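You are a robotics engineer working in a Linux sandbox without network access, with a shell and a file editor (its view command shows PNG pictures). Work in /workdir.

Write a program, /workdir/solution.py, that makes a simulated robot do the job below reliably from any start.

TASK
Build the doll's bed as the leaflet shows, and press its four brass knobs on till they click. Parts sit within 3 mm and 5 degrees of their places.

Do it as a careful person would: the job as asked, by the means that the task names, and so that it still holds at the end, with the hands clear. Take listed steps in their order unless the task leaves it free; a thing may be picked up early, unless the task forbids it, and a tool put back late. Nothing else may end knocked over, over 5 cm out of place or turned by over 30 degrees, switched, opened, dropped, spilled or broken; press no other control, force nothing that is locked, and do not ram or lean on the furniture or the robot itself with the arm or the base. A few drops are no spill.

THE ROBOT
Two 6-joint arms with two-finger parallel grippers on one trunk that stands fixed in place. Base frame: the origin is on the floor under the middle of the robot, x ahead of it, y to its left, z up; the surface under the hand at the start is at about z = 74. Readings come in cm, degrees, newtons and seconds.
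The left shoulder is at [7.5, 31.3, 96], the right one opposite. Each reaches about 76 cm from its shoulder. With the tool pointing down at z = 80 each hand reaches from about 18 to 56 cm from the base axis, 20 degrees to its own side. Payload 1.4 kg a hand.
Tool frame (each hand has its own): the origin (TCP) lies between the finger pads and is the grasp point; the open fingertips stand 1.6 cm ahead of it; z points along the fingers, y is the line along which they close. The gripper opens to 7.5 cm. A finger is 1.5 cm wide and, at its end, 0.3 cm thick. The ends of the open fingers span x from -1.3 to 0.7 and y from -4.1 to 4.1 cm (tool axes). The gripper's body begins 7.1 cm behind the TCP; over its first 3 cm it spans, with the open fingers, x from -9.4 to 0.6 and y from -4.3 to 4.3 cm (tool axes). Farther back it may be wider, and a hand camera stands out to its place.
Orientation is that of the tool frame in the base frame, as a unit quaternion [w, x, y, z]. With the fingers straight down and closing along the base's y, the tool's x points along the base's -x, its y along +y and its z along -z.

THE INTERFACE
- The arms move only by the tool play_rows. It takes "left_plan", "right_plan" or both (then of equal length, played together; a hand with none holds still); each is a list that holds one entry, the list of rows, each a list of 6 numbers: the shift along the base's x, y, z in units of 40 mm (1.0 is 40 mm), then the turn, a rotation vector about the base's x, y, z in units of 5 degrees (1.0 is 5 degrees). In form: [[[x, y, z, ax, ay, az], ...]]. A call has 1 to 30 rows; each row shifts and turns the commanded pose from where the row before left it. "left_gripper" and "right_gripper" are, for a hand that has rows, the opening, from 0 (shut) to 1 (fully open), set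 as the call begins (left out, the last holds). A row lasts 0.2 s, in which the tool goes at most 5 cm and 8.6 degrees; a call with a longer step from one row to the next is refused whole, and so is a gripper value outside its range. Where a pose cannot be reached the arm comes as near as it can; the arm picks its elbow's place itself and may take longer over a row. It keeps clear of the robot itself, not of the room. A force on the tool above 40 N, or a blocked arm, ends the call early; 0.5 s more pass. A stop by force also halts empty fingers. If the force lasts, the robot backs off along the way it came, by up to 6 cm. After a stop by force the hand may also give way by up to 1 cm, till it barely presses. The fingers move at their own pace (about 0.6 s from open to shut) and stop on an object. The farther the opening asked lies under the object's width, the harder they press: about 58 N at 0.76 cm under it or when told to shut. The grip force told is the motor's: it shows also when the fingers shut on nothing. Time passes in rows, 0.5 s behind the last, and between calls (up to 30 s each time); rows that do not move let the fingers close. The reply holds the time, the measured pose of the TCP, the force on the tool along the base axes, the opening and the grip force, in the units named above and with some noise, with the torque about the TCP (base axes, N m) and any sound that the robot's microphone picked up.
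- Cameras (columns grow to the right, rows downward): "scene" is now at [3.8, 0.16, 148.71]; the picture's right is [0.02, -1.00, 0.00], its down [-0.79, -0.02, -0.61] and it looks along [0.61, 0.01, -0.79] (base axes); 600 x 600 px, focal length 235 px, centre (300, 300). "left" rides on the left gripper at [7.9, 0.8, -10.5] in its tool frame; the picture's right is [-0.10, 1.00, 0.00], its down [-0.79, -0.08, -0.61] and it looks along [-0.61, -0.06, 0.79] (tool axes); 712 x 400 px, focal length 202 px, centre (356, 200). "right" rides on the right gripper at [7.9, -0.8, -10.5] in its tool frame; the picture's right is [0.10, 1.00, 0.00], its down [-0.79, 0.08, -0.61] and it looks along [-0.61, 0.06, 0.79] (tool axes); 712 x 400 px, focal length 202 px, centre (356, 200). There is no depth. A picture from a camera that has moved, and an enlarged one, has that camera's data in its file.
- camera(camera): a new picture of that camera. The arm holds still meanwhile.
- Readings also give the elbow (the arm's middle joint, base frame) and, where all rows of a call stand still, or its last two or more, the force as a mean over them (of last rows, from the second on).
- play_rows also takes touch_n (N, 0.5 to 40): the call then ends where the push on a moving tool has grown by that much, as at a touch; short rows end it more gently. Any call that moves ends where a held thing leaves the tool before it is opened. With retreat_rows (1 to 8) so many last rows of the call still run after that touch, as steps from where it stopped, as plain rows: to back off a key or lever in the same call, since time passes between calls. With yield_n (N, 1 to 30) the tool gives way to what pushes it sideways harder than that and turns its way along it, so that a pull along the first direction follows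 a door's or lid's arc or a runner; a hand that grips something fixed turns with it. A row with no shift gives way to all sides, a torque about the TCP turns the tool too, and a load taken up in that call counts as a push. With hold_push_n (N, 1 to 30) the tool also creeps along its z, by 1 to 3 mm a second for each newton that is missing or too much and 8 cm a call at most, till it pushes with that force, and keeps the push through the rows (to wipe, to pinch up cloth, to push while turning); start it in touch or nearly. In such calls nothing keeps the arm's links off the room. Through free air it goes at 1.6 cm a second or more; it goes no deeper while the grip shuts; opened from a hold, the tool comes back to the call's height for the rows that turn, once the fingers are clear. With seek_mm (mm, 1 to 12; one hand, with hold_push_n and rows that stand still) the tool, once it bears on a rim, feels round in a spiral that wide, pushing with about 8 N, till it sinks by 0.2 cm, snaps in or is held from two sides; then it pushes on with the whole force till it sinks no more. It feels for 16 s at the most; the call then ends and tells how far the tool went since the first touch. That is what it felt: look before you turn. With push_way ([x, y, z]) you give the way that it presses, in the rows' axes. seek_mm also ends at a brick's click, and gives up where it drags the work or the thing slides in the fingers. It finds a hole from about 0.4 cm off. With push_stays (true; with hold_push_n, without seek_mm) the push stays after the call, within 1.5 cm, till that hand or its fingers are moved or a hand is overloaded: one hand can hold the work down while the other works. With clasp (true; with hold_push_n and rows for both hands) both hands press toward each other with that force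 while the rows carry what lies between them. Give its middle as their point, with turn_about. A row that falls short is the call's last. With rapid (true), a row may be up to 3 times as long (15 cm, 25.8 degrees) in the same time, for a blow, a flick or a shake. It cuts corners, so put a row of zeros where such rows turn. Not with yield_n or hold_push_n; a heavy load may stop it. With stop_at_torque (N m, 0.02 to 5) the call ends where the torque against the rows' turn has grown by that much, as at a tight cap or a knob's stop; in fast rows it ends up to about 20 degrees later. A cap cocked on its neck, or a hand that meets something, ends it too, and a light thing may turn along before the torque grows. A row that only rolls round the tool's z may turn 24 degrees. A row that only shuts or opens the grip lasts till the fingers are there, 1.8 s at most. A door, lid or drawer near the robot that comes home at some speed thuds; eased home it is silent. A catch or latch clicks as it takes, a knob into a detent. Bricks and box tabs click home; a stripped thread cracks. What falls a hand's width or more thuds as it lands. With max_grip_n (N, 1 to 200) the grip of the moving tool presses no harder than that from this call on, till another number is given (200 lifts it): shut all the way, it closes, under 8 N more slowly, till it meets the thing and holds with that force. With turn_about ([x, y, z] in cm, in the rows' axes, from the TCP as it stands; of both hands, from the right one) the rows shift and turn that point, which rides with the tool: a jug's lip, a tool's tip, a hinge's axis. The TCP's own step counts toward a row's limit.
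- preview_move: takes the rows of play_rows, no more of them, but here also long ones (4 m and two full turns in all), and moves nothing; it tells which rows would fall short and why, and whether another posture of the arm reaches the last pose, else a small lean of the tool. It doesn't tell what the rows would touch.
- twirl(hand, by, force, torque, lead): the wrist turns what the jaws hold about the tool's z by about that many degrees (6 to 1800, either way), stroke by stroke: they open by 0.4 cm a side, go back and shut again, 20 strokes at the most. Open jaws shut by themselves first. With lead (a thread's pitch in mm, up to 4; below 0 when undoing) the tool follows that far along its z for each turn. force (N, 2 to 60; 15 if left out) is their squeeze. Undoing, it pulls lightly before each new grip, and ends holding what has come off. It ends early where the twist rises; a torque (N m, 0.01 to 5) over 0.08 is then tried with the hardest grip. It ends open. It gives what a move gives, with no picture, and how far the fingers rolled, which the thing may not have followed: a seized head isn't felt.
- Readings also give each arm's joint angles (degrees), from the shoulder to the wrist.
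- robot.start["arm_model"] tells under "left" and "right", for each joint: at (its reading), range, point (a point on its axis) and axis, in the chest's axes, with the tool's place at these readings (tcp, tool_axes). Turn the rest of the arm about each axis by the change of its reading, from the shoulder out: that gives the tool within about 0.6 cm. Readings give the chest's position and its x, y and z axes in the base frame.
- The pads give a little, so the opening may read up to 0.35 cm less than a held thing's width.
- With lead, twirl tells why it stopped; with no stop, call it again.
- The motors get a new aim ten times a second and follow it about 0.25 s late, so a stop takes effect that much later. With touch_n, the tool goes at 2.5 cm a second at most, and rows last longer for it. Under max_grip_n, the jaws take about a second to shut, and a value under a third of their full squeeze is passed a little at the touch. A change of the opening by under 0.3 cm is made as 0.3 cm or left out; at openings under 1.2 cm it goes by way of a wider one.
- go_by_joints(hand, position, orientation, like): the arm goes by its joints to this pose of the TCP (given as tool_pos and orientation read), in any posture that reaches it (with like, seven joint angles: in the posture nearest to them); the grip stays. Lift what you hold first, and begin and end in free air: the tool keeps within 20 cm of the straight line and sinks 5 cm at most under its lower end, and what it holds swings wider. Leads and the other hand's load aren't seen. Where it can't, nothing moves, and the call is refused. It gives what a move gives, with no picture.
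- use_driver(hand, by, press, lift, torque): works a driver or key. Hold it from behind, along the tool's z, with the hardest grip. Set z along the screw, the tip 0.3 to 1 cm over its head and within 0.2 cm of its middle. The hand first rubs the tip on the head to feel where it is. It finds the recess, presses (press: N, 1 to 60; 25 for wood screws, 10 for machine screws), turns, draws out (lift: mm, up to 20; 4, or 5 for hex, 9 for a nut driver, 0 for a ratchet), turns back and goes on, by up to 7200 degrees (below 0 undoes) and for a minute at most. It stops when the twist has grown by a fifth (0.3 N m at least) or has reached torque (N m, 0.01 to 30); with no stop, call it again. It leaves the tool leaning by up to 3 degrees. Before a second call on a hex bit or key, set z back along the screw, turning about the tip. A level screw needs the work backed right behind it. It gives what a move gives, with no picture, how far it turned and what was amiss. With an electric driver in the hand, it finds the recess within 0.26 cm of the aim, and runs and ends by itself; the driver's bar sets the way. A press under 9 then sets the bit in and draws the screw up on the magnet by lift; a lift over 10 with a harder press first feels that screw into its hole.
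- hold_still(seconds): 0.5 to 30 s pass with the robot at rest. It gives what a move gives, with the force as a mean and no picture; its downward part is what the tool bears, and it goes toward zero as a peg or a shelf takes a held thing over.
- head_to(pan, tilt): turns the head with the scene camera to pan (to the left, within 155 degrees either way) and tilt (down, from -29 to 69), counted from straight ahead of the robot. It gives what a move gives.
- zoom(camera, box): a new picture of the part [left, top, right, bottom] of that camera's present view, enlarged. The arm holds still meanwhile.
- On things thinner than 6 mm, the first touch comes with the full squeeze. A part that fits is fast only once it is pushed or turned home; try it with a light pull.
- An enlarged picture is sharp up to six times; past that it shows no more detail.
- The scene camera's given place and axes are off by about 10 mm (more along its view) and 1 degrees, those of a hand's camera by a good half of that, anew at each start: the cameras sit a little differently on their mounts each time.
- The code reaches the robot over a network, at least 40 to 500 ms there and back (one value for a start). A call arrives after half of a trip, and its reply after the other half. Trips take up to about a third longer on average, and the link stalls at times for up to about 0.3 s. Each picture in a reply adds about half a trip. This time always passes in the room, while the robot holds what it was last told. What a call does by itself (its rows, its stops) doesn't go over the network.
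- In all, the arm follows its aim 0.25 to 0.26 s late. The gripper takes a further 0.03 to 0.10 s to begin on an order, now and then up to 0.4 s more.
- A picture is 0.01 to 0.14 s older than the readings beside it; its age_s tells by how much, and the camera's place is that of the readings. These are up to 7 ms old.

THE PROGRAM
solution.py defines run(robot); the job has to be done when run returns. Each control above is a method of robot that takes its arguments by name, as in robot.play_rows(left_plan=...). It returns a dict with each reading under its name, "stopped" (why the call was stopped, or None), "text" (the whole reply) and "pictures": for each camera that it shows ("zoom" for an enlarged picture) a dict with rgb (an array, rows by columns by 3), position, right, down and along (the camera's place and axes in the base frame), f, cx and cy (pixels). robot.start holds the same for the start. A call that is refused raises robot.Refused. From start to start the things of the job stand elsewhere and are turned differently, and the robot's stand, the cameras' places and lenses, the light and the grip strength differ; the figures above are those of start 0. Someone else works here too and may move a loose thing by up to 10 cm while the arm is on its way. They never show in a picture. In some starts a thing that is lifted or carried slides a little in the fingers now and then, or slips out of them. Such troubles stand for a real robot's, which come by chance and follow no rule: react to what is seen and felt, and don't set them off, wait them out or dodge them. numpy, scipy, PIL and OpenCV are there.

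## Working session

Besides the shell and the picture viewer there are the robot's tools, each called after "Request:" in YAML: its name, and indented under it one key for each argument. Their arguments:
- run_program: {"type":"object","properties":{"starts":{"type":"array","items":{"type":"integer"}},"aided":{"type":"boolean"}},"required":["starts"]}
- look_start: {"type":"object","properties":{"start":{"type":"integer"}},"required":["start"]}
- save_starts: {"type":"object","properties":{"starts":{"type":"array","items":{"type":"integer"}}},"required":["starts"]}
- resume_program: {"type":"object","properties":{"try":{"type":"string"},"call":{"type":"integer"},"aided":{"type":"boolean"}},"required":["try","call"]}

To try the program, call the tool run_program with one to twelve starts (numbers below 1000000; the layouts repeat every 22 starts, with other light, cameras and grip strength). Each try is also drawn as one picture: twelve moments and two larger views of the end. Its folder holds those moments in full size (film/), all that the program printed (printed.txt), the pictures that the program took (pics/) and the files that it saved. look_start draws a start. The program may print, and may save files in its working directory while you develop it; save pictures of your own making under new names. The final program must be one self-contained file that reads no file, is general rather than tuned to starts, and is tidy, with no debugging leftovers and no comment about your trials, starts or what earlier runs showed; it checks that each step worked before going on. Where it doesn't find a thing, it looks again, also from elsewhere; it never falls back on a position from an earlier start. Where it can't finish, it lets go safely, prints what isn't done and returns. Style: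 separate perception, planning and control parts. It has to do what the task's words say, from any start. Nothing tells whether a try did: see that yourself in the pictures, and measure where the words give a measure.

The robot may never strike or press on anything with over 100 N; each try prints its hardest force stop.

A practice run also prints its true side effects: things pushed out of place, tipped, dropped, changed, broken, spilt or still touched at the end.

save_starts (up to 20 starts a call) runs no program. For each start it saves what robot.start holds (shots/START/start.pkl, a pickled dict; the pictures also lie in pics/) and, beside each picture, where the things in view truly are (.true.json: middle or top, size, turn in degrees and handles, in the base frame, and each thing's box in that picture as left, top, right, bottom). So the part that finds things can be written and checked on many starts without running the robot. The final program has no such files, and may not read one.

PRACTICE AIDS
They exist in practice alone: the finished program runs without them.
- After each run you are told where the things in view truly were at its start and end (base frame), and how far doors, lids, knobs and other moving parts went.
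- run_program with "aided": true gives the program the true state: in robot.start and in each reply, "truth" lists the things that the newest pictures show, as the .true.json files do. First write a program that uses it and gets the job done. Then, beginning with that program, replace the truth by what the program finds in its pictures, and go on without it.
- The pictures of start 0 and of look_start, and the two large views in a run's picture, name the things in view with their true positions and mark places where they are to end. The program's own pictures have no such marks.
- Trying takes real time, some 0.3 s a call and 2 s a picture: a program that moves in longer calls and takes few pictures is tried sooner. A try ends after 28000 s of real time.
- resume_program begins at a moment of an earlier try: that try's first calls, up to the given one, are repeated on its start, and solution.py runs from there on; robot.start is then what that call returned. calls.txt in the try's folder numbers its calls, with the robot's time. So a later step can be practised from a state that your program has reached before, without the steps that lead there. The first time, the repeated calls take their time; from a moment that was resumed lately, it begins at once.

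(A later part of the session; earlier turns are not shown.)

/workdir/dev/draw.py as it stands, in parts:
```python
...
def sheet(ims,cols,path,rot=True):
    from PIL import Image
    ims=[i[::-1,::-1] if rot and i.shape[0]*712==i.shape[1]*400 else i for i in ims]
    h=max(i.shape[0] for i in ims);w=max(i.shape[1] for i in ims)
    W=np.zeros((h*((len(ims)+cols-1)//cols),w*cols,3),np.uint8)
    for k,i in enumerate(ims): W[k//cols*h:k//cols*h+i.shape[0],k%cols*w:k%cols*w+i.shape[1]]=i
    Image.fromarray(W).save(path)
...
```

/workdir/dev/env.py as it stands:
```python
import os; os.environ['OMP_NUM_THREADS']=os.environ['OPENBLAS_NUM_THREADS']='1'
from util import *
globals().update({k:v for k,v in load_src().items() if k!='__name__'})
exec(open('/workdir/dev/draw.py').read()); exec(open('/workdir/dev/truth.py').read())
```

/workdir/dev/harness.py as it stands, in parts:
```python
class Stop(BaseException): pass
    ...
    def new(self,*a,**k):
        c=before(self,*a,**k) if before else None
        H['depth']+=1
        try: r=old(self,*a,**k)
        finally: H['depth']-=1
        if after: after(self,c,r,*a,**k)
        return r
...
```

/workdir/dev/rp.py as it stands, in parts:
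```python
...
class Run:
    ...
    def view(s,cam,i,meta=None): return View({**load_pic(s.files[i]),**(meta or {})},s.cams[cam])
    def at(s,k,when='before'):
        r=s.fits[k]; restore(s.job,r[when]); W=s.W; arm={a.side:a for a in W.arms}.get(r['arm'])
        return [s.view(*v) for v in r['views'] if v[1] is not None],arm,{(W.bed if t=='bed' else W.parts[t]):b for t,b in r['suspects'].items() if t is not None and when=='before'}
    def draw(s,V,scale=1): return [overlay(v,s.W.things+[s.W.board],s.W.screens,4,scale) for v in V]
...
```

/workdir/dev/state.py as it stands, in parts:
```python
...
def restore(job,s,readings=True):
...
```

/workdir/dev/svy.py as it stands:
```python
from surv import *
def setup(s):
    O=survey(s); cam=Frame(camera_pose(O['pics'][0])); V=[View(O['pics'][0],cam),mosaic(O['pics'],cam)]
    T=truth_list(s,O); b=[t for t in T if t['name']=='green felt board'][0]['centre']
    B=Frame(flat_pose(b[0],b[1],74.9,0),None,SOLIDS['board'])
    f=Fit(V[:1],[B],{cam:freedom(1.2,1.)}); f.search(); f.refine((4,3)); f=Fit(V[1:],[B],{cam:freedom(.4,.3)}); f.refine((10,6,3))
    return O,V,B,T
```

View /tmp/l.png

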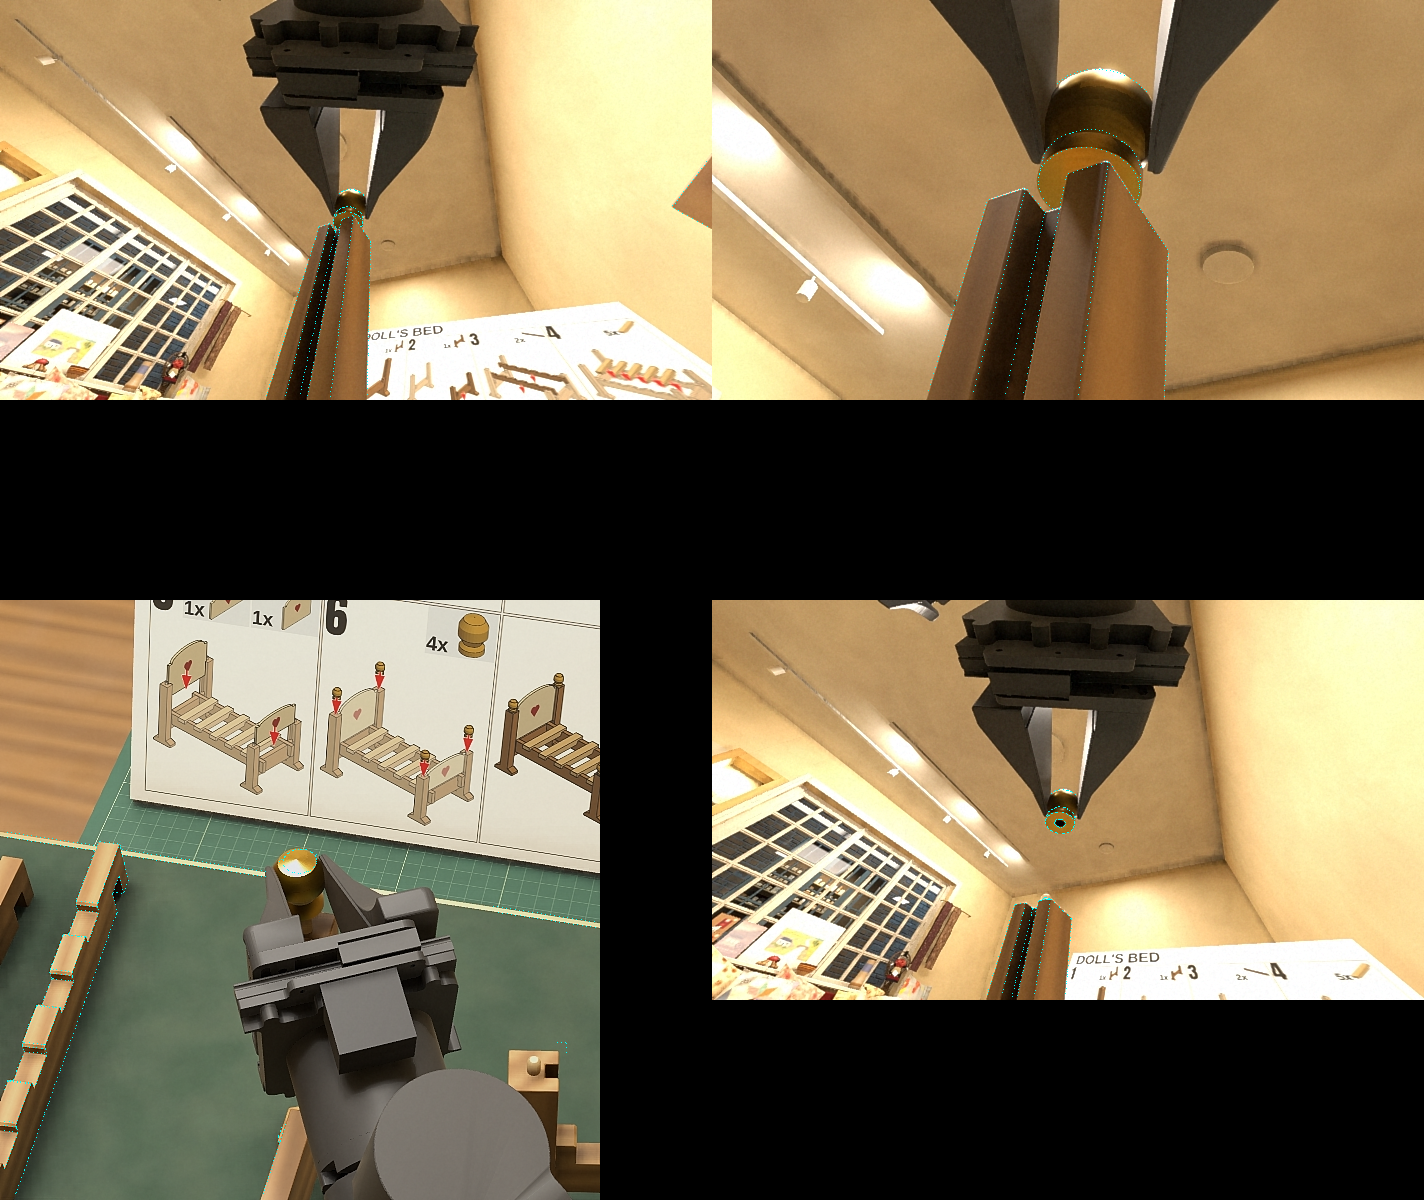

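```bash
cd /workdir; ls runs/012_start3 runs/012_start3/film; head -12 runs/012_start3/log.txt | cut -c1-900; sed -n 12,24p runs/012_start3/log.txt | cut -c1-200; python - <<'E'
from PIL import Image
import glob
fs=sorted(glob.glob('/workdir/runs/012_start3/film/*.png'))[:6]
ims=[Image.open(f).convert('RGB') for f in fs]; print(ims[0].size)
w,h=ims[0].size; s=600/w
W=Image.new('RGB',(1800,int(h*s)*2))
for k,i in enumerate(ims): W.paste(i.resize((600,int(h*s))),(k%3*600,k//3*int(h*s)))
W.save('/tmp/l.png')
E
```

```text
runs/012_start3:
calls.txt
film
film.png
log.txt
pics
printed.txt
rec.pkl
solution.py
start.pkl

runs/012_start3/film:
00_0s.png
01_17s.png
02_32s.png
03_51s.png
04_64s.png
05_81s.png
06_92s.png
07_111s.png
08_125s.png
09_149s.png
10_186s.png
11_231s.png
   0    0.0 cwd /workdir/runs/012_start3 (0.0, 3)
   2    4.1 mv l 10 d [ 30.14 -34.02  -2.14 -10.41   0.88  24.61] e [ 0.46 -0.91 -0.6   0.41  0.63 -0.05]
   4    8.3 mv r 10 d [ 22.1  -34.71  -2.91 -10.72  -0.89  26.17] e [-0.31 -0.93 -0.83  0.69 -1.08  0.19]
   8    8.3 found ['tall end(60.93,18.62,74.90 y-0.6 t0.0)', 'short end(55.93,-8.92,74.90 y88.5 t0.0)', 'tall panel(52.78,-30.86,75.50 y-0.6 t0.0)', 'short panel(52.83,-25.86,75.50 y-0.6 t0.0)', 'slat(37.09,47.05,74.77 y88.5 t0.5)', 'slat(44.52,8.86,74.90 y101.2 t0.0)', 'slat(55.96,10.43,74.90 y152.4 t0.0)', 'slat(58.07,40.81,74.90 y74.8 t0.0)', 'slat(68.28,40.40,74.79 y129.2 t1.1)', 'rail(52.44,30.38,74.90 y179.4 t0.0)', 'rail(52.41,25.68,74.90 y-0.6 t0.0)', 'knob(37.82,-7.92,76.00 y177.2 t91.0)', 'knob(39.93,-33.19,76.00 y-151.4 t87.7)', 'knob(44.47,-11.43,76.00 y-13.0 t89.4)', 'knob(49.31,-35.87,76.00 y122.1 t90.0)']
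   9   17.4 mv l 12 d [-35.91  66.9  -29.77   8.86  -0.72  -0.45] e [-0.14 -0.04  0.57 -0.08 -0.33 -0.14]
  10   17.4 FIT#0 v1 q0.78 | tool 0.53,3.0  0.2s
  11   21.0 mv l 9 d [ 34.97  -8.54  24.08 -13.43   0.68   3.48] e [-0.2   0.1   0.02 -0.25 -0.33 -0.1 ]
  12   21.0 FIT#1 v1 q0.78 | tool 0.20,0.3  0.2s
  13   24.9 mv l 11 d [  0.81 -57.58   5.68   4.47   0.06  -2.8 ] e [ 0.22 -0.54  0.19  0.02  0.31  0.17]
  14   28.7 mv r 12 d [ 35.77  66.89 -29.75   8.68   1.04   0.28] e [ 0.24  0.07  0.39 -0.08  0.54  0.1 ]
  15   28.7 FIT#2 v1 q0.82 | tool 1.30,3.7  0.2s
  16   31.9 mv r 7 d [-21.75  -6.83  23.05 -13.37  -0.86   9.06] e [ 0.08  0.4   0.14 -0.04  0.23 -0.33]
  16   31.9 mv r 7 d [-21.75  -6.83  23.05 -13.37  -0.86   9.06] e [ 0.08  0.4   0.14 -0.04  0.23 -0.33]
  17   31.9 FIT#3 v1 q0.81 | tool 0.63,0.3  0.2s
  17   31.9 ----
  17   31.9  MOVE slat (44.44,9.01,74.90 y100.7 t0.0) -> park (47.16,42.28,74.90 y49.8 t0.0) left cost 4.2 rough False lean 15
  18   39.6   mv r 11 d [-14.01 -59.72   6.78   4.2    0.01  -9.28] e [-0.31 -0.61  0.2  -0.31 -0.79 -0.1 ]
  19   44.8   mv l 19 d [-33.18  77.91  -2.73 -27.12  10.65  48.91] e [-0.02  0.42 -1.29  0.03 -0.17 -0.08]
  20   44.8    FIT#4 v1 q0.77 | tool 0.21,0.7 GONE ['tall end(61.10,18.77,74.90 y-1.1 t0.0)'] 0.1s
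  20   44.8   inspect True slat (44.58,8.87,74.90 y101.2 t0.0) moved 0.20,1 T[44.8, 8.6, 75.6] y-78.0 t0 d[ 0.22 -0.27 -0.05]
  20   44.8   room 4.80 1.40
  21   47.8   mv l 6 d [-0.06  5.11  3.87 -8.    0.68 -0.53] e [-0.08  0.21 -0.48  0.38 -0.04 -0.09]
  21   47.8   steer [ 0.4 -0.1  0.   0.2 -0.1  0.   0.4 -0.1  0. ]
  22   49.3   grip 0.00 -> 1.90
  23   51.5   mv l 5 d [-0.   -4.8  -3.65  8.47  0.04 -0.  ] e [ 0.02  0.43  0.83 -0.39 -0.07  0.02]
(640, 400)
```

View /tmp/l.png

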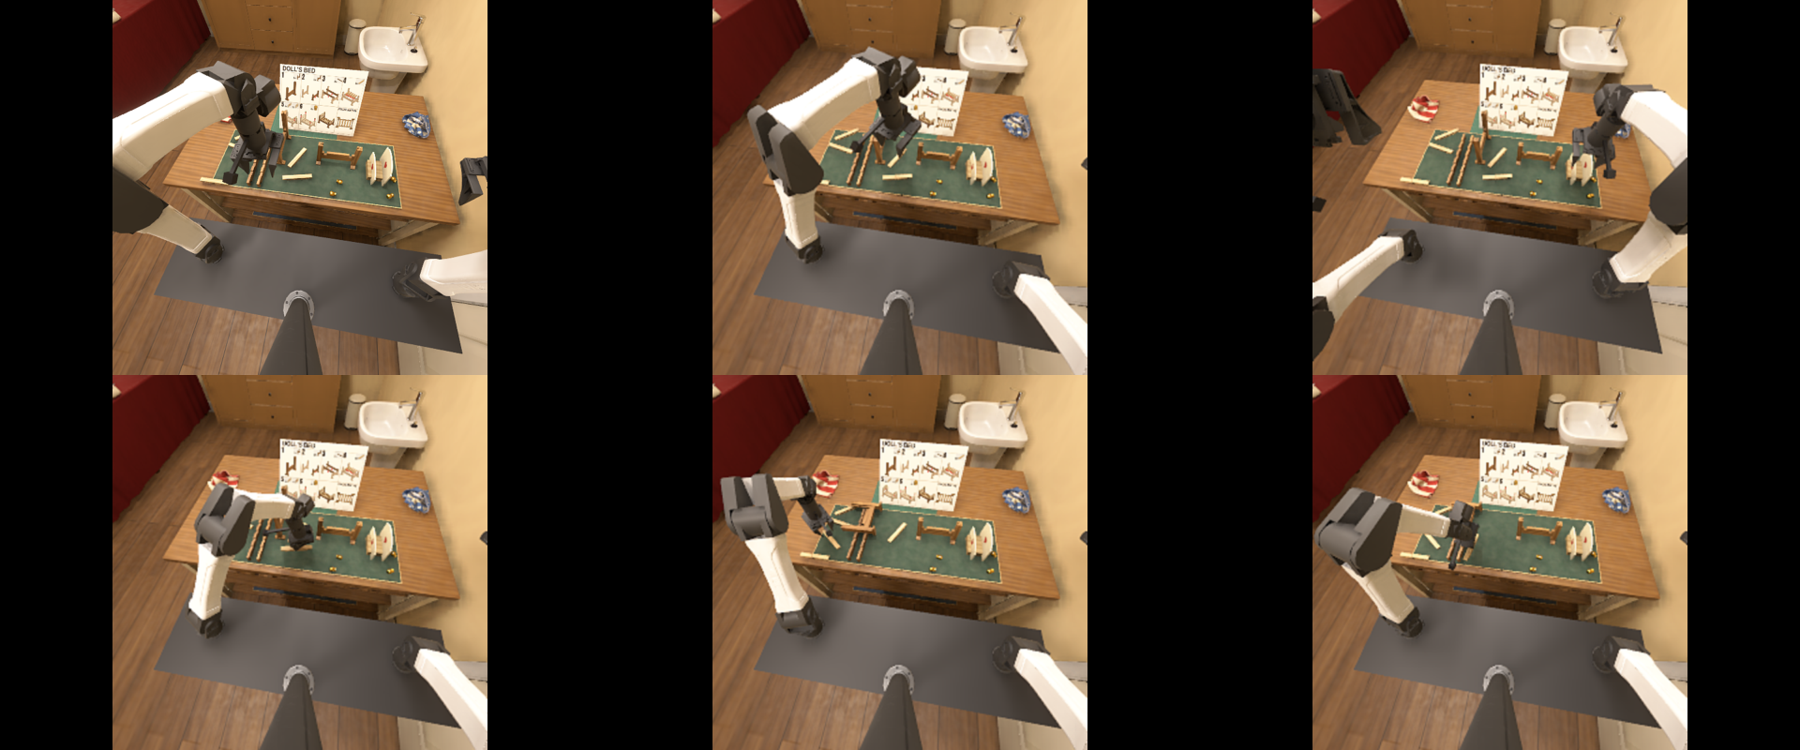

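```bash
cd /workdir; python dev/rp.py 012_start3 4b 4 5 3
```

```text
(no output)
```

View /tmp/l.png

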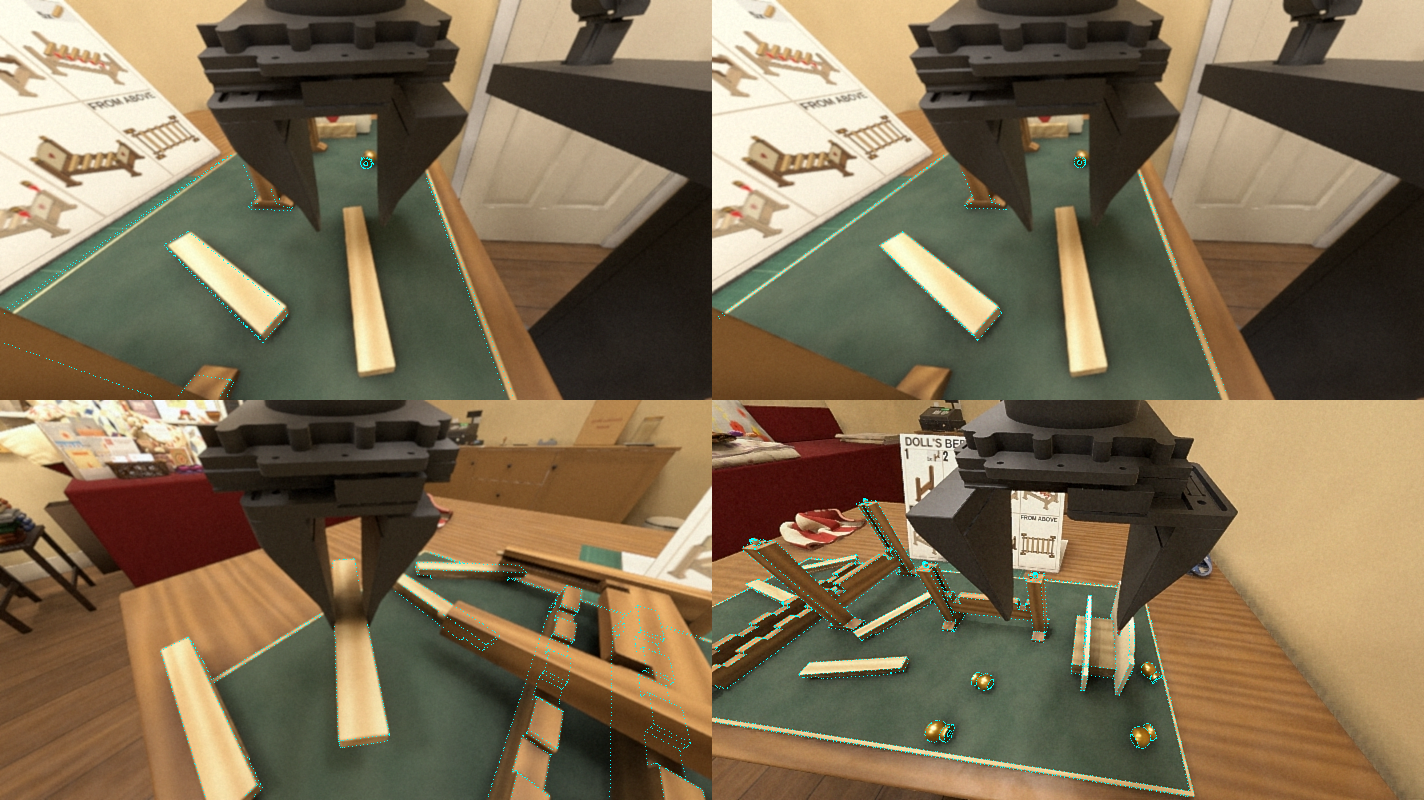

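```bash
cd /workdir; grep -E "GONE|inspect False|SETBACK|found" runs/012_*/log.txt | grep -v "found \['tall end.*short end" | sed 's/runs.012_//; s/.log.txt//' | cut -c1-170; grep -hE "inspect True" runs/012_*/log.txt | awk '{for(i=1;i<=NF;i++) if($i=="moved"){split($(i+1),a,","); if(a[1]>0.6||a[2]>8) print}}' | cut -c1-150
```

```text
start0: 106  170.1   SETBACK the short end isn't in its place
start0: 130  194.7   SETBACK the short end isn't in its place
start0: 158  217.3   SETBACK the short end isn't in its place
start1:  20   36.9    found ['knob(39.29,-23.44,76.00 y84.2 t89.8)']
start1:  20   36.9   inspect False knob (40.78,-15.70,76.00 y-63.4 t88.0) moved 0.00,0 T[39.3, -22.8, 76.0] y-95.0 t90 d[-1.75 -7.23  0.01]
start1:  20   36.9   SETBACK the knob isn't where it was
start1:  97  149.4   SETBACK the short end isn't in its place
start1: 127  175.5   SETBACK the short end isn't in its place
start1: 156  199.9   SETBACK the short end isn't in its place
start1: 187  226.7   SETBACK the short end isn't in its place
start12: 116  186.5   SETBACK the tall panel isn't in its place
start14: 141  174.8   SETBACK the far knob of the tall end isn't in its place
start17: 170  187.6   SETBACK the tall panel isn't in its place
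start17: 203  228.0   SETBACK the tall panel isn't in its place
start3:  20   44.8    FIT#4 v1 q0.77 | tool 0.21,0.7 GONE ['tall end(61.10,18.77,74.90 y-1.1 t0.0)'] 0.1s
start3:  30   69.3    FIT#6 v1 q0.62 | tool 0.09,0.9 GONE ['rail(52.73,30.39,74.90 y179.4 t0.0)'] 0.1s
start3:  70  139.2  found ['rail(52.47,30.39,74.90 y179.4 t0.0)']
start5:  60   94.7    FIT#11 v1 q0.76 | tool 0.27,0.5 GONE ['rail(47.59,40.95,74.90 y0.3 t0.0)'] 0.2s
start5: 146  188.5   SETBACK the far knob of the tall end isn't in its place
start7:  47   95.7   FIT#7 v1 q0.68 | knob 0.89,7.5 q0.56/44 (36.80,-41.29,79.52 y121.8 t83.2) | tool 0.85,0.3 GONE ['knob(29.99,-43.10,75.10 y-45.1 t86.3)'] 0.1s
start7:  79  154.3    FIT#11 v3 q0.76 | tall end 0.20,0.5 q0.86/315 (41.51,7.55,76.43 y0.4 t1.4) | bed 0.00,0.0 | tool 0.20,0.5 GONE ['knob(36.61,-41.21,76.00 y-162.6 t89
start9:  20   43.2    found ['slat(44.06,12.57,74.90 y174.0 t0.0)']
start9:  20   43.2   inspect False slat (43.15,16.58,74.88 y174.0 t0.3) moved 0.00,0 T[43.6, 11.9, 75.6] y174.0 t0 d[ 0.45 -4.68 -0.03]
start9:  20   43.2   SETBACK the slat isn't where it was
start9: 156  184.4   SETBACK the tall panel doesn't go in
 156  202.1   inspect True knob (39.65,-29.92,76.00 y25.2 t84.7) moved 0.76,6 T[39.4, -30.9, 76.0] y-166.0 t83 d[-0.13 -1.25  0.03]
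  61  101.6   inspect True knob (39.04,-31.60,76.00 y-67.1 t82.6) moved 0.67,11 T[39.3, -31.6, 76.0] y-46.0 t81 d[-0.02 -0.12  0.04]
  55  109.8   inspect True knob (37.76,-14.54,76.00 y115.0 t80.3) moved 0.49,10 T[36.0, -14.5, 76.0] y-89.0 t81 d[-1.49  0.16  0.05]
 123  198.4   inspect True rail (51.97,-3.53,74.90 y49.3 t0.0) moved 1.10,1 T[50.5, -3.5, 76.4] y-132.0 t0 d[-1.47  0.03  0.  ]
  56   97.0   inspect True tall panel (53.68,-30.58,75.50 y0.6 t0.0) moved 0.62,0 T[53.5, -31.0, 81.0] y-90.0 t0 d[-0.18 -0.42 -0.05]
```

```bash
cd /workdir; grep -vE " room |bear " runs/012_start7/log.txt | tail -42 | cut -c1-230
```

```text
 113  189.9    mv r 1 d [0.   0.19 0.   0.   0.   0.19] e [ 0.03  0.06 -0.02  0.02 -0.01  0.03]
 113  189.9   steered 1 [-0.2 -0.5  0.7 -0.  -0.4  0.  -0.2 -0.9  0.6]
 116  189.9    FIT#19 v3 q0.71 | short end 0.01,0.0 q0.74/474 (42.04,-19.59,74.99 y-0.3 t0.2) | bed 0.02,0.0 | tool 0.02,0.0  0.4s
 116  189.9   study off [0.03 0.02 0.09 0.03 0.05 0.1 ] T[40.2, -19.4, 81.7] y-91.0 t1 d[-1.84  0.17  0.06] T[40.5, 7.2, 83.5] y-90.0 t0 d[-1.58 -0.17 -0.05]
 117  191.9   grip 5.00 -> 4.97
 118  193.9   mv r 5 d [-0.07 -3.51 -7.62 11.08  0.02 -0.11] e [-0.06 -0.63 -0.26  0.03 -0.06  0.07]
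 121  193.9    FIT#20 v3 q0.71 | short end 0.08,0.1 q0.67/688 (41.96,-19.62,74.90 y-0.4 t0.0) | bed 0.06,0.3 | tool 0.11,0.1  0.5s
 121  193.9   CONFIRM True short end (41.96,-19.62,74.90 y-0.4 t0.0) slot (41.86,-19.69,74.90 y-0.6 t0.0) T[40.2, -19.4, 81.5] y-91.0 t0 d[-1.76  0.22 -0.05]
 121  193.9 ----
 121  193.9  MOVE rail (52.80,-4.26,74.90 y48.7 t0.0) -> far rail (47.84,-6.21,79.10 y89.6 t0.0) right cost 1.3 rough False lean 15
 122  198.4   mv r 11 d [  7.71  34.26 -29.03 -19.74  -4.71 -40.13] e [ 0.12 -0.84  0.44 -0.71  0.27  0.16]
 123  198.4    FIT#21 v1 q0.75 | tool 0.25,0.6  0.1s
 123  198.4   inspect True rail (51.97,-3.53,74.90 y49.3 t0.0) moved 1.10,1 T[50.5, -3.5, 76.4] y-132.0 t0 d[-1.47  0.03  0.  ]
 124  201.0   mv r 6 d [ 1.04  4.4   4.89 -8.33 -0.61  0.54] e [ 0.09  0.04 -0.37  0.2   0.14  0.07]
 124  201.0   steer [ 0.8  0.1  0.4  0.2 -0.   0.   0.8  0.1  0.5]
 125  202.2   grip 0.00 -> 1.16
 126  204.3   mv r 5 d [ 0.02 -4.61 -3.92  8.52 -0.06  0.05] e [-0.06  0.6   0.    0.29 -0.1   0.12]
 127  208.9   mv r 17 d [ -2.33 -13.92   7.92  12.13  -8.16 -42.63] e [ 0.02  0.08 -0.02  1.2  -0.01 -0.2 ]
 130  208.9    FIT#22 v3 q0.78 | rail 0.26,0.8 q0.86/545 (44.51,-6.28,85.63 y89.8 t1.1) | bed 0.05,0.3 | tool 0.20,0.4  0.4s
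 130  208.9   study off [-0.2   3.23  5.03 -0.2   3.15  5.04] T[43.0, -6.4, 87.3] y-91.0 t1 d[-1.54 -0.12  0.17] T[40.2, -19.4, 81.5] y-91.0 t0 d[-1.61  0.08 -0.05] T[40.5, 7.2, 83.5] y-90.0 t0 d[-1.48 -0.14 -0.05]
 131  212.4   mv r 7 d [-1.52  8.33 -3.08 -5.93  0.4  -1.45] e [ 0.09 -0.85  0.15 -0.79  0.02 -0.42]
 134  212.4    FIT#23 v3 q0.80 | rail 0.11,1.2 q0.88/521 (48.12,-5.85,81.95 y90.4 t2.3) | bed 0.06,0.0 | tool 0.05,0.2  0.4s
 134  212.4   study off [ 0.2  -0.27  1.75  0.21 -0.65  0.95] T[46.6, -6.0, 83.6] y-90.0 t2 d[-1.48 -0.1   0.15] T[40.2, -19.4, 81.5] y-91.0 t0 d[-1.55  0.01 -0.05] T[40.5, 7.2, 83.5] y-90.0 t0 d[-1.46 -0.17 -0.05]
 134  212.4   steer [  0.5  -1.5 -11.3   0.    0.5  -0.1  -1.2   3.4  -5.1]
 135  214.6    mv r 1 d [0.52 1.24 0.   0.18 1.13 1.13] e [-0.29 -0.77  0.02 -0.02 -1.03 -0.19]
 136  215.8    mv r 1 d [0.3  0.76 0.   0.   1.05 0.22] e [-0.23 -0.72 -0.02 -0.   -0.97 -0.11]
 137  217.1    mv r 1 d [0.23 0.73 0.   0.   0.97 0.  ] e [-0.18 -0.58  0.02 -0.09 -0.78 -0.02]
 138  218.3    mv r 1 d [0.2  0.57 0.   0.   0.86 0.13] e [-0.06 -0.47 -0.07  0.05 -0.57  0.07]
 139  219.5    mv r 1 d [0.   0.52 0.   0.   0.45 0.  ] e [-0.07 -0.53  0.    0.01 -0.52  0.01]
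 140  220.7    mv r 1 d [0.   0.55 0.   0.   0.36 0.  ] e [ 0.03 -0.55 -0.   -0.02 -0.33 -0.02]
 141  221.9    mv r 1 d [0.   0.55 0.   0.   0.41 0.  ] e [ 0.   -0.55  0.   -0.02 -0.36  0.  ]
 142  223.2    mv r 1 d [ 0.    0.55  0.    0.    0.38 -0.09] e [ 0.06 -0.55 -0.    0.01 -0.31  0.1 ]
 142  223.2   steered 8 [-3.1 -0.5 -4.8 -0.  -0.2 -0.  -3.6 -0.1 -2.1]
 145  223.2    FIT#24 v3 q0.82 | rail 0.27,2.6 q0.89/510 (47.91,-5.75,81.64 y89.4 t3.6) | bed 0.07,0.1 | tool 0.06,0.2  0.4s
 145  223.2   study off [ 0.2  -0.36  1.86  0.25 -0.21  0.22] T[46.4, -6.0, 83.2] y-91.0 t3 d[-1.49 -0.16  0.06] T[40.2, -19.3, 81.5] y-91.0 t0 d[-1.55  0.02 -0.05] T[40.5, 7.2, 83.5] y-90.0 t0 d[-1.4  -0.22 -0.05]
 145  223.2   steer [  0.7  -0.9 -12.2   0.    0.   -0.1  -5.2   1.3   0.4]
 146  225.3    mv r 1 d [1.31 0.66 0.   0.   3.32 0.61] e [-0.07 -0.58 -0.05 -0.06 -0.16  0.35]
 147  226.6    mv r 1 d [ 0.    1.09 -0.81  0.93  0.   -0.41] e [-0.01 -0.4  -0.45  0.16 -0.08  0.14]
 148  227.8    mv r 1 d [ 0.    0.64  0.    0.33  0.   -0.15] e [-0.01 -0.64  0.01 -0.33  0.    0.15]
 149  229.2    mv r 1 d [ 0.    0.64  0.    0.31  0.   -0.16] e [-0.02 -0.54 -0.19 -0.12 -0.03  0.15]
 150  230.4    mv r 1 d [ 0.    0.64  0.    0.29  0.   -0.17] e [ 0.04 -0.46 -0.31  0.01  0.06  0.08]
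 150  230.4 END stopped
```

```bash
cd /workdir; grep -vE " room |bear " runs/012_start7/log.txt | sed -n '/^  17 /,/^  52 /p' | cut -c1-250 | grep -vE "steer|FIT#[0-3] " | tail -36; grep -vE " mv | room |steer " runs/012_start4/log.txt | grep -E "MOVE|inspect|grip|!!" | head -16 | cut -c1-170
```

```text
  19   42.8   mv l 25 d [-46.62  64.12  21.86 -36.63  14.49  71.27] e [ 0.    0.36  0.12 -0.27  0.05 -0.07]
  20   42.8    FIT#4 v1 q0.83 | tool 0.27,0.8  0.1s
  21   42.8   inspect True slat (35.05,5.01,74.95 y62.8 t1.1) moved 0.19,1 T[34.2, 4.9, 75.6] y63.0 t0 d[-0.85 -0.09 -0.1 ]
  22   45.3   mv l 5 d [-0.77  6.31  1.92 -8.12 -0.97 -0.51] e [-0.1  -0.08 -0.06  1.24  0.07  0.06]
  23   46.5    mv l 1 d [ 0.    0.    0.   -1.07 -0.25  0.  ] e [-0.01 -0.01 -0.    1.06  0.2   0.02]
  24   47.9    mv l 1 d [ 0.    0.    0.   -1.05 -0.23  0.  ] e [ 0.06 -0.01 -0.01  1.06  0.28 -0.  ]
  25   49.3    mv l 1 d [ 0.    0.    0.   -1.03 -0.15  0.  ] e [-0.07 -0.   -0.01 -0.07  0.    0.03]
  26   50.3   grip 0.00 -> 1.91
  27   52.4   mv l 5 d [-0.01 -6.27 -3.59  9.83 -0.01 -0.01] e [ 0.07  0.76 -0.23 -0.21  0.03  0.01]
  29   64.1   mv l 49 d [  53.76    1.34   -2.56   -4.08  -25.57 -129.  ] e [-0.11  0.25  0.28 -1.83 -0.56 -0.13]
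  30   64.1   FIT#5 v1 q0.86 | slat 0.05,1.2 q0.90/63 (46.27,37.66,79.56 y66.9 t2.8) | tool 0.16,0.4  0.1s
  31   66.4   mv l 5 d [ 0.6   6.09  1.85 -5.61  1.51  0.46] e [-0.15 -0.26  0.1  -0.16 -0.19 -0.07]
  32   67.4   grip 4.76 -> 4.81
  33   69.4   mv l 5 d [ 0.01 -5.92 -3.69  9.63  0.01 -0.01] e [-0.13  0.32  0.17 -0.27 -0.03 -0.11]
  33   69.4 ----
  33   69.4  MOVE knob (30.19,-20.20,75.13 y-79.3 t86.7) -> park (36.46,-41.19,76.00 y39.6 t90.0) right cost 8.8 rough True lean 16
  34   74.4   mv l 16 d [ -6.33 -66.3  -16.1   37.62  11.13  57.83] e [-0.54 -1.1   0.02 -0.17 -0.36 -0.37]
  35   79.0   mv r 18 d [ 38.91  59.69  35.88 -33.    10.08 -11.14] e [ 0.24  0.01  0.62  0.43 -0.08  0.12]
  36   79.0    FIT#6 v1 q0.81 | tool 0.12,1.0  0.1s
  38   79.0   inspect True knob (30.17,-20.32,74.93 y-77.9 t88.7) moved 0.24,3 T[29.4, -20.3, 75.1] y12.0 t90 d[-1.06 -0.04  0.18]
  39   82.0   mv r 5 d [  0.06   7.64   3.41 -13.3    0.87  -1.2 ] e [ 0.25 -0.29 -0.1   1.39  0.51 -0.  ]
  40   83.3    mv r 1 d [ 0.    0.44  0.   -1.25  0.    0.4 ] e [-0.02 -0.42  0.02  1.17  0.01 -0.31]
  41   84.5    mv r 1 d [ 0.    0.4   0.   -1.2   0.    0.41] e [ 0.1  -0.39 -0.02  1.08  0.11  0.19]
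  42   85.7    mv r 1 d [ 0.    0.43  0.   -1.06  0.   -0.14] e [ 0.11 -0.38  0.01  1.04  0.15  0.07]
  43   86.9    mv r 1 d [ 0.    0.41  0.   -1.06  0.   -0.11] e [ 0.09 -0.3  -0.02  1.07  0.21  0.09]
  44   88.0    !! play_rows None heard: thud
  44   88.0   grip 0.00 -> 1.73
  45   90.0    !! play_rows None heard: thud
  45   90.0   mv r 5 d [-0.02 -8.4  -2.35 10.76 -0.01 -0.02] e [ 0.17  0.84 -0.28 -0.73  0.23 -0.08]
  46   95.7   mv r 23 d [-59.44   2.18 -11.71   2.14 -17.4   21.73] e [ 0.01  1.4  -0.1  -0.49  0.04 -0.07]
  47   95.7   FIT#7 v1 q0.68 | knob 0.89,7.5 q0.56/44 (36.80,-41.29,79.52 y121.8 t83.2) | tool 0.85,0.3 GONE ['knob(29.99,-43.10,75.10 y-45.1 t86.3)'] 0.1s
  48   98.2   mv r 6 d [  3.19  -0.25   8.84 -13.13   5.06  -0.61] e [-0.2   0.74 -0.05 -0.51 -0.15 -0.32]
  49   99.5    mv r 1 d [ 0.16 -0.69  0.    0.53  0.    0.  ] e [-0.06  0.56  0.02 -0.19 -0.04  0.04]
  50  100.7    mv r 1 d [ 0.   -0.58  0.    0.    0.    0.  ] e [-0.05 -0.08 -0.01 -0.02  0.   -0.02]
  51  101.8   grip 4.58 -> 4.62
  52  103.8   mv r 5 d [-0.01 -6.52 -4.08 10.55  0.   -0.  ] e [-0.04 -0.12  0.21 -0.26 -0.03  0.04]
  17   31.2  MOVE slat (37.30,2.05,74.80 y40.5 t0.7) -> park (35.26,-39.10,74.90 y77.7 t0.0) right cost 4.5 rough False lean 15
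  20   39.9   inspect True slat (37.27,1.97,74.94 y40.6 t0.5) moved 0.16,0 T[36.6, 2.2, 75.6] y-140.0 t0 d[-0.67  0.23 -0.09]
  22   43.7   grip 0.00 -> 1.92
  27   56.3   grip 4.77 -> 4.80
  28   58.3  MOVE knob (32.19,-28.05,75.98 y-115.0 t86.0) -> park (40.23,-50.27,76.00 y131.3 t90.0) right cost 8.2 rough True lean 9
  33   70.4   inspect True knob (32.16,-28.01,76.03 y-115.4 t90.8) moved 0.07,5 T[31.6, -27.8, 76.0] y-25.0 t90 d[-0.83  0.34 -0.04]
  36   76.1   grip 0.00 -> 2.74
  41   86.2   grip 3.99 -> 4.03
  42   88.2  MOVE tall end (56.91,3.55,74.90 y0.1 t0.0) -> tall end (42.09,1.30,74.90 y0.3 t0.0) left cost 2.1 rough False lean 30
  45   98.2   inspect True tall end (56.74,3.28,74.90 y0.4 t0.0) moved 0.32,0 T[56.0, 3.5, 83.5] y-90.0 t0 d[-0.74  0.22 -0.05]
  47  101.8   grip 0.00 -> 2.16
  74  128.4   grip 5.00 -> 4.97
  78  130.4  MOVE short end (40.63,-21.85,74.90 y105.6 t0.0) -> short end (42.26,-25.70,74.90 y0.2 t0.0) right cost 1.1 rough False lean 0
  81  140.3   inspect True short end (40.57,-21.79,74.90 y105.3 t0.0) moved 0.08,0 T[39.7, -21.5, 81.5] y15.0 t0 d[-0.87  0.29 -0.05]
  83  143.9   grip 0.00 -> 2.16
 101  161.4   grip 5.00 -> 4.97
```

```bash
cd /workdir; python - <<'E'
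import sys; sys.path.insert(0,'dev')
from rp import *
r=Run('012_start7'); ims=[]
V,a,S=r.at(6,'after'); ims+=r.draw(V)
ins=[x for x in r.R if x['t']=='inspect'][1]; restore(r.job,ins['after'])
ims+=[r.view('right',ins['pics']-1).rgb]
V,a,S=r.at(7,'after'); ims+=r.draw(V)
V,a,S=r.at(3,'after'); ims+=r.draw(V)
sheet(ims,2,'/tmp/l.png')
E
cat runs/012_start7/printed.txt | cut -c1-300; python - <<'E'
import json,glob
for s in range(20):
    T=json.load(open(glob.glob(f'/workdir/shots/{s}/pics/*scene*.true.json')[0]))
    T=T['things'] if isinstance(T,dict) else T
    b=[t for t in T if 'board' in t['name'] or 'mat' in t['name']]
    if s==0: print([ (t['name'],t['centre'],t.get('size')) for t in T if not any(k in t['name'] for k in('knob','slat','rail'))])
E
```

```text
stopped calls 150 pics 57 real 779 cpu 20
[('short bed end', [53.3, -15.5, 81.5], [5.2, 19.2, 13.3]), ('tall heart panel', [48.5, -36.0, 81.0], [0.6, 15.8, 11.1]), ('short heart panel', [48.5, -31.0, 78.5], [0.6, 15.8, 6.1]), ('panel holder', [48.5, -33.5, 76.3], [9.0, 10.0, 2.8]), ('green felt board', [49.0, 0.0, 74.4], [88.0, 36.0, 0.9])]
```

View /tmp/l.png

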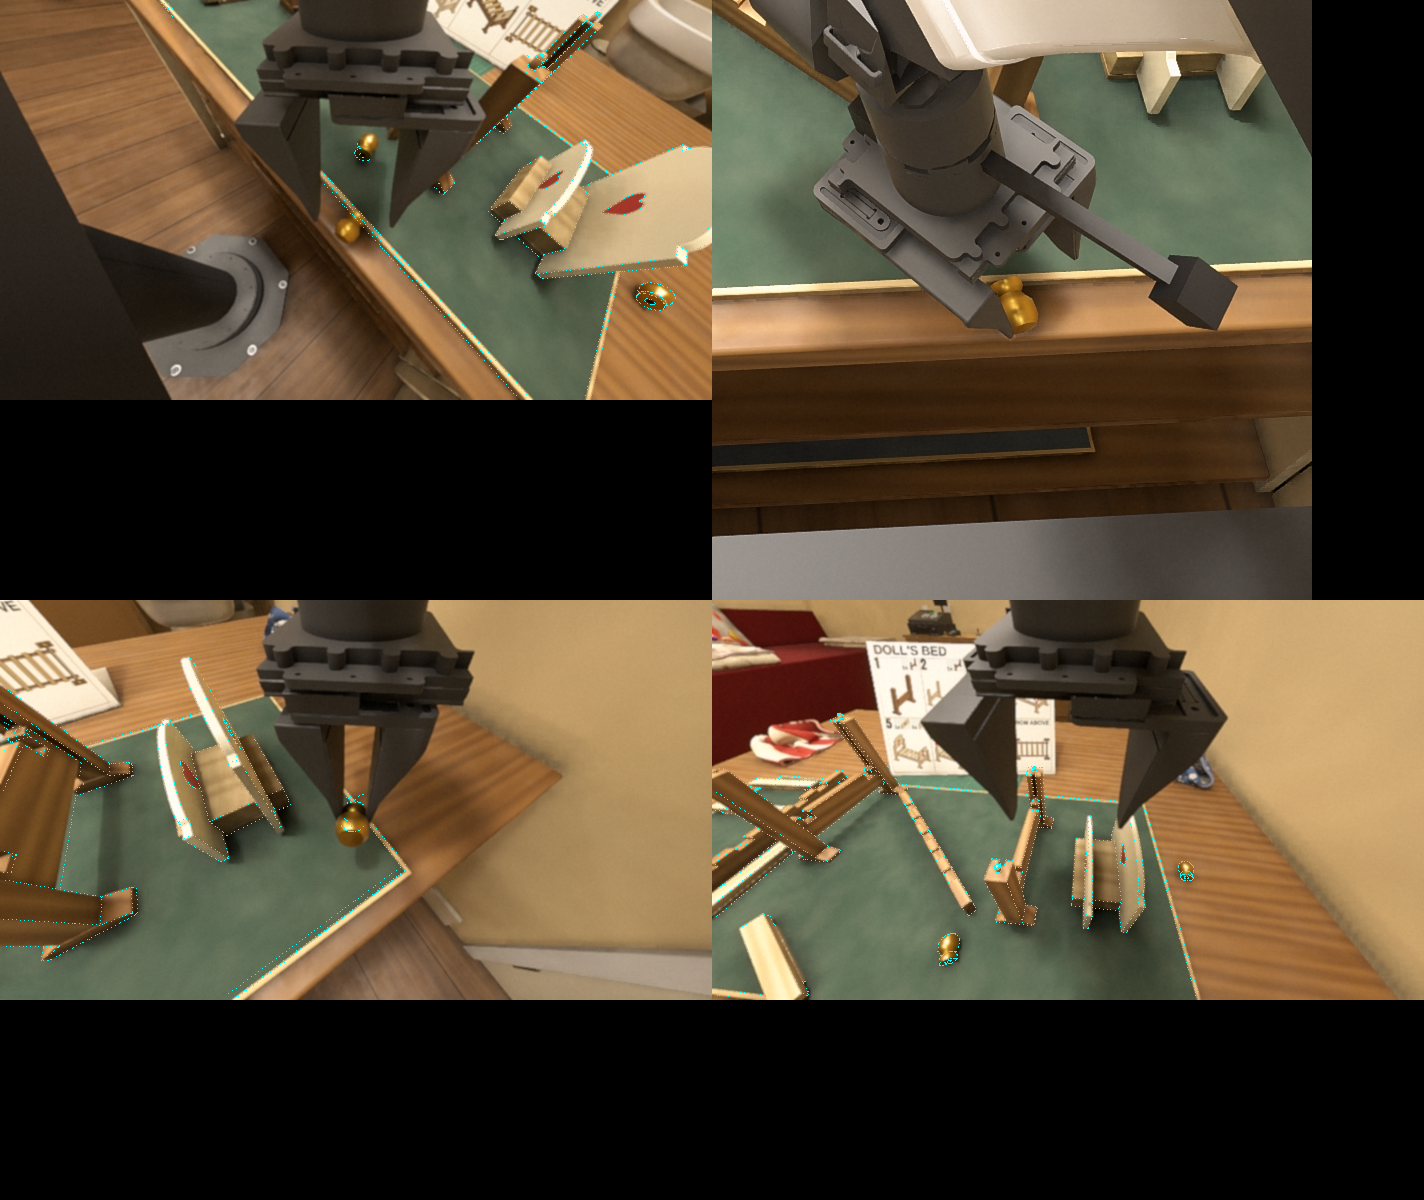

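```bash
cd /workdir; cat dev/truth.py dev/dry.py dev/dryall.sh
```

```text
KIND={'tall bed end':'tall end','short bed end':'short end','side rail':'rail','bed slat':'slat','green felt board':'board','tall heart panel':'tall panel','short heart panel':'short panel','panel holder':'holder','bed knob':'knob'}
def truth_all(s):
    th={}
    for c in ['scene','left','right']:
        for t in json.load(open(f'/workdir/shots/{s%22}/pics/000_{c}.true.json'))['things']: th[(t['name'],tuple(t['centre']))]=t
    th=list(th.values()); tp=[t for t in th if t['name']=='tall heart panel'][0]['centre']; bx,by=tp[0]+.5,tp[1]+36
    th=[t for t in th if t['name'] not in('tall bed end','green felt board','panel holder')]
    th+=[dict(name='tall bed end',centre=[bx+7,by+13.5,83.5],yaw=-90,tilt=0,foot_top_z=[74.9,92.2]),dict(name='green felt board',centre=[bx,by,74.4],yaw=-90,tilt=0,foot_top_z=[74.9,74.9]),dict(name='panel holder',centre=[bx-.5,by-33.5,76.3],yaw=-90,tilt=0,foot_top_z=[74.9,77.7])]
    return th
def true_bodies(s):
    B=[]
    for t in truth_all(s):
        if t['name']!='bed knob' and t['tilt']==0:
            k=KIND[t['name']]
            f=Frame(flat_pose(*t['centre'][:2],t['foot_top_z'][0],t['yaw']+(0 if k in('rail','slat') else 90)),None,SOLIDS[k]); f.name=k; B.append(f)
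    return B
import sys; sys.path.insert(0,'/workdir/dev')
from svy import *
class FD:
    def __init__(s,side,st): s.side=side; s.linkage=Linkage(st['arm_model'][side],st['chest position']); s.q=np.array([5*np.sign(s.linkage.base[1]),-35,85,75,0,0.])
    def reading(s,n): return 7.5
class FL:
    def __init__(s,st): s.readings=dict(st)
def true_world(s):
    st=pickle.load(open(f'/workdir/shots/{s}/start.pkl','rb')); W=World(FL(st),[FD(h,st) for h in('left','right')])
    T=truth_list(s,survey(s)) if s in SURV else truth_all(s); rng=np.random.default_rng(s)
    for t in T:
        k=KIND.get(t['name']); c=t['centre']
        if k is None: continue
        if k=='board': W.board.local=flat_pose(c[0],c[1],74.9,0); continue
        yaw=t['yaw']+(0 if k in('rail','slat') else 90)
        if k=='knob': R=rot(EZ,t['yaw'])@rot(EX,162 if t['tilt']>120 else 90)
        else: R=rot(EZ,yaw)@rot(EX,90 if t['tilt']>60 else 0)
        p=Part(k,resting(k,R,c[0],c[1],t['foot_top_z'][0] if k!='knob' else c[2]-(1.1 if t['tilt']<120 else 1.4)))
        if k=='tall end': p.local=flat_pose(*p.pose.p,0)
        if k=='holder': W.holder=p
        else: W.parts.append(p)
    return W
def do(P,c,log,tag):
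    W=P.world; a=c.arm
    for o in W.arms:
        if o is not a: o.drive.q=rest_joints(o)
    W.update()
    q=a.calibration.solve(c.pick.p+EZ*P.LIFT,c.pick.R); r1=P.route(a,P.vantage(a,c.pick.shifted(EZ*P.LIFT),c.grasp.span+2),c.grasp.span+2); a.drive.q=q; W.update()
    c.part.place(Pose(c.part.pose.p+EZ*P.LIFT,c.part.pose.R)); c.part.parent=a.tool; c.part.local=c.grasp.local.inv
    t=c.release@c.grasp.local; q=a.calibration.solve(t.p+EZ*(HOVER[c.part.kind] if c.settled is None else P.LIFT),t.R); r2=P.route(a,P.vantage(a,a.calibration.pose(q),c.grasp.width,c.part),c.grasp.width,c.part); a.drive.q=a.calibration.solve(t.p+EZ*P.LIFT,t.R); W.update()
    c.part.place(c.settled or c.release)
    ln=np.degrees(np.arccos(-t.R[2,2])); lp=np.degrees(np.arccos(-c.pick.R[2,2]))
    log.append(f"{tag}{a.side[0].upper()}{c.cost:.0f}"+'~'*c.grasp.rough+(f'<{lp:.0f}/{ln:.0f}>' if VERB else '')+('' if r1 else '!R1')+('' if r2 else '!R2'))
def desc(L): return str([(p.middle[:2].round().astype(int).tolist(),round(p.pose.yaw),round(p.pose.tilt)) for p in L])
def dry(s):
    W=true_world(s); P=Planner(W); t0=time.time(); P.choose_site(); log=[f'{s} b{W.board.pose.p[:2].round()} n{len(W.parts)} y{P.slots[0].pose.p[1]-13.5:.0f} {time.time()-t0:.0f}s']; n=0
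    for rounds in range(12):
        way=[p for p in W.loose() if P.in_the_way(p)]
        if not way: break
        c=next(filter(None,(P.next_carry([p],[sl for sl in P.slots if sl.kind==p.kind][-1],True) for p in way)),None)
        if not c: log.append('CANTCLEAR '+way[0].kind+desc(way)); break
        do(P,c,log,'c'+c.part.family[0]); n+=1
    for sl in P.slots:
        for k in range(4):
            L=W.loose(sl.kind)
            if not L: break
            c=P.next_carry(L,sl)
            if not c: log.append('FAIL '+sl.name+desc(L)); break
            do(P,c,log,c.part.family[0] if c.settled is None else '_'); n+=1
            if c.settled is None:
                c.part.local=sl.pose; c.part.built=True; sl.part=c.part
                if sl.kind=='knob': pr=P.press(c.part); log[-1]+=f'/{pr.cost:.0f}' if pr else 'NOPRESS'
                break
        else: log.append('LOOP '+sl.name+desc(L))
    print(' '.join(log),f'= {n} {time.time()-t0:.0f}s'); return W,P
VERB=0
if __name__=='__main__':
    for s in ([int(a) for a in sys.argv[1:]] or range(20)): dry(s)
cd /workdir; (python dev/dry.py 0 1 2 3 4 5 6 7 8 9 > /tmp/o1 2>&1 &  python dev/dry.py 10 11 12 13 14 15 16 17 18 19 > /tmp/o2 2>&1; wait); cat /tmp/o1 /tmp/o2
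```

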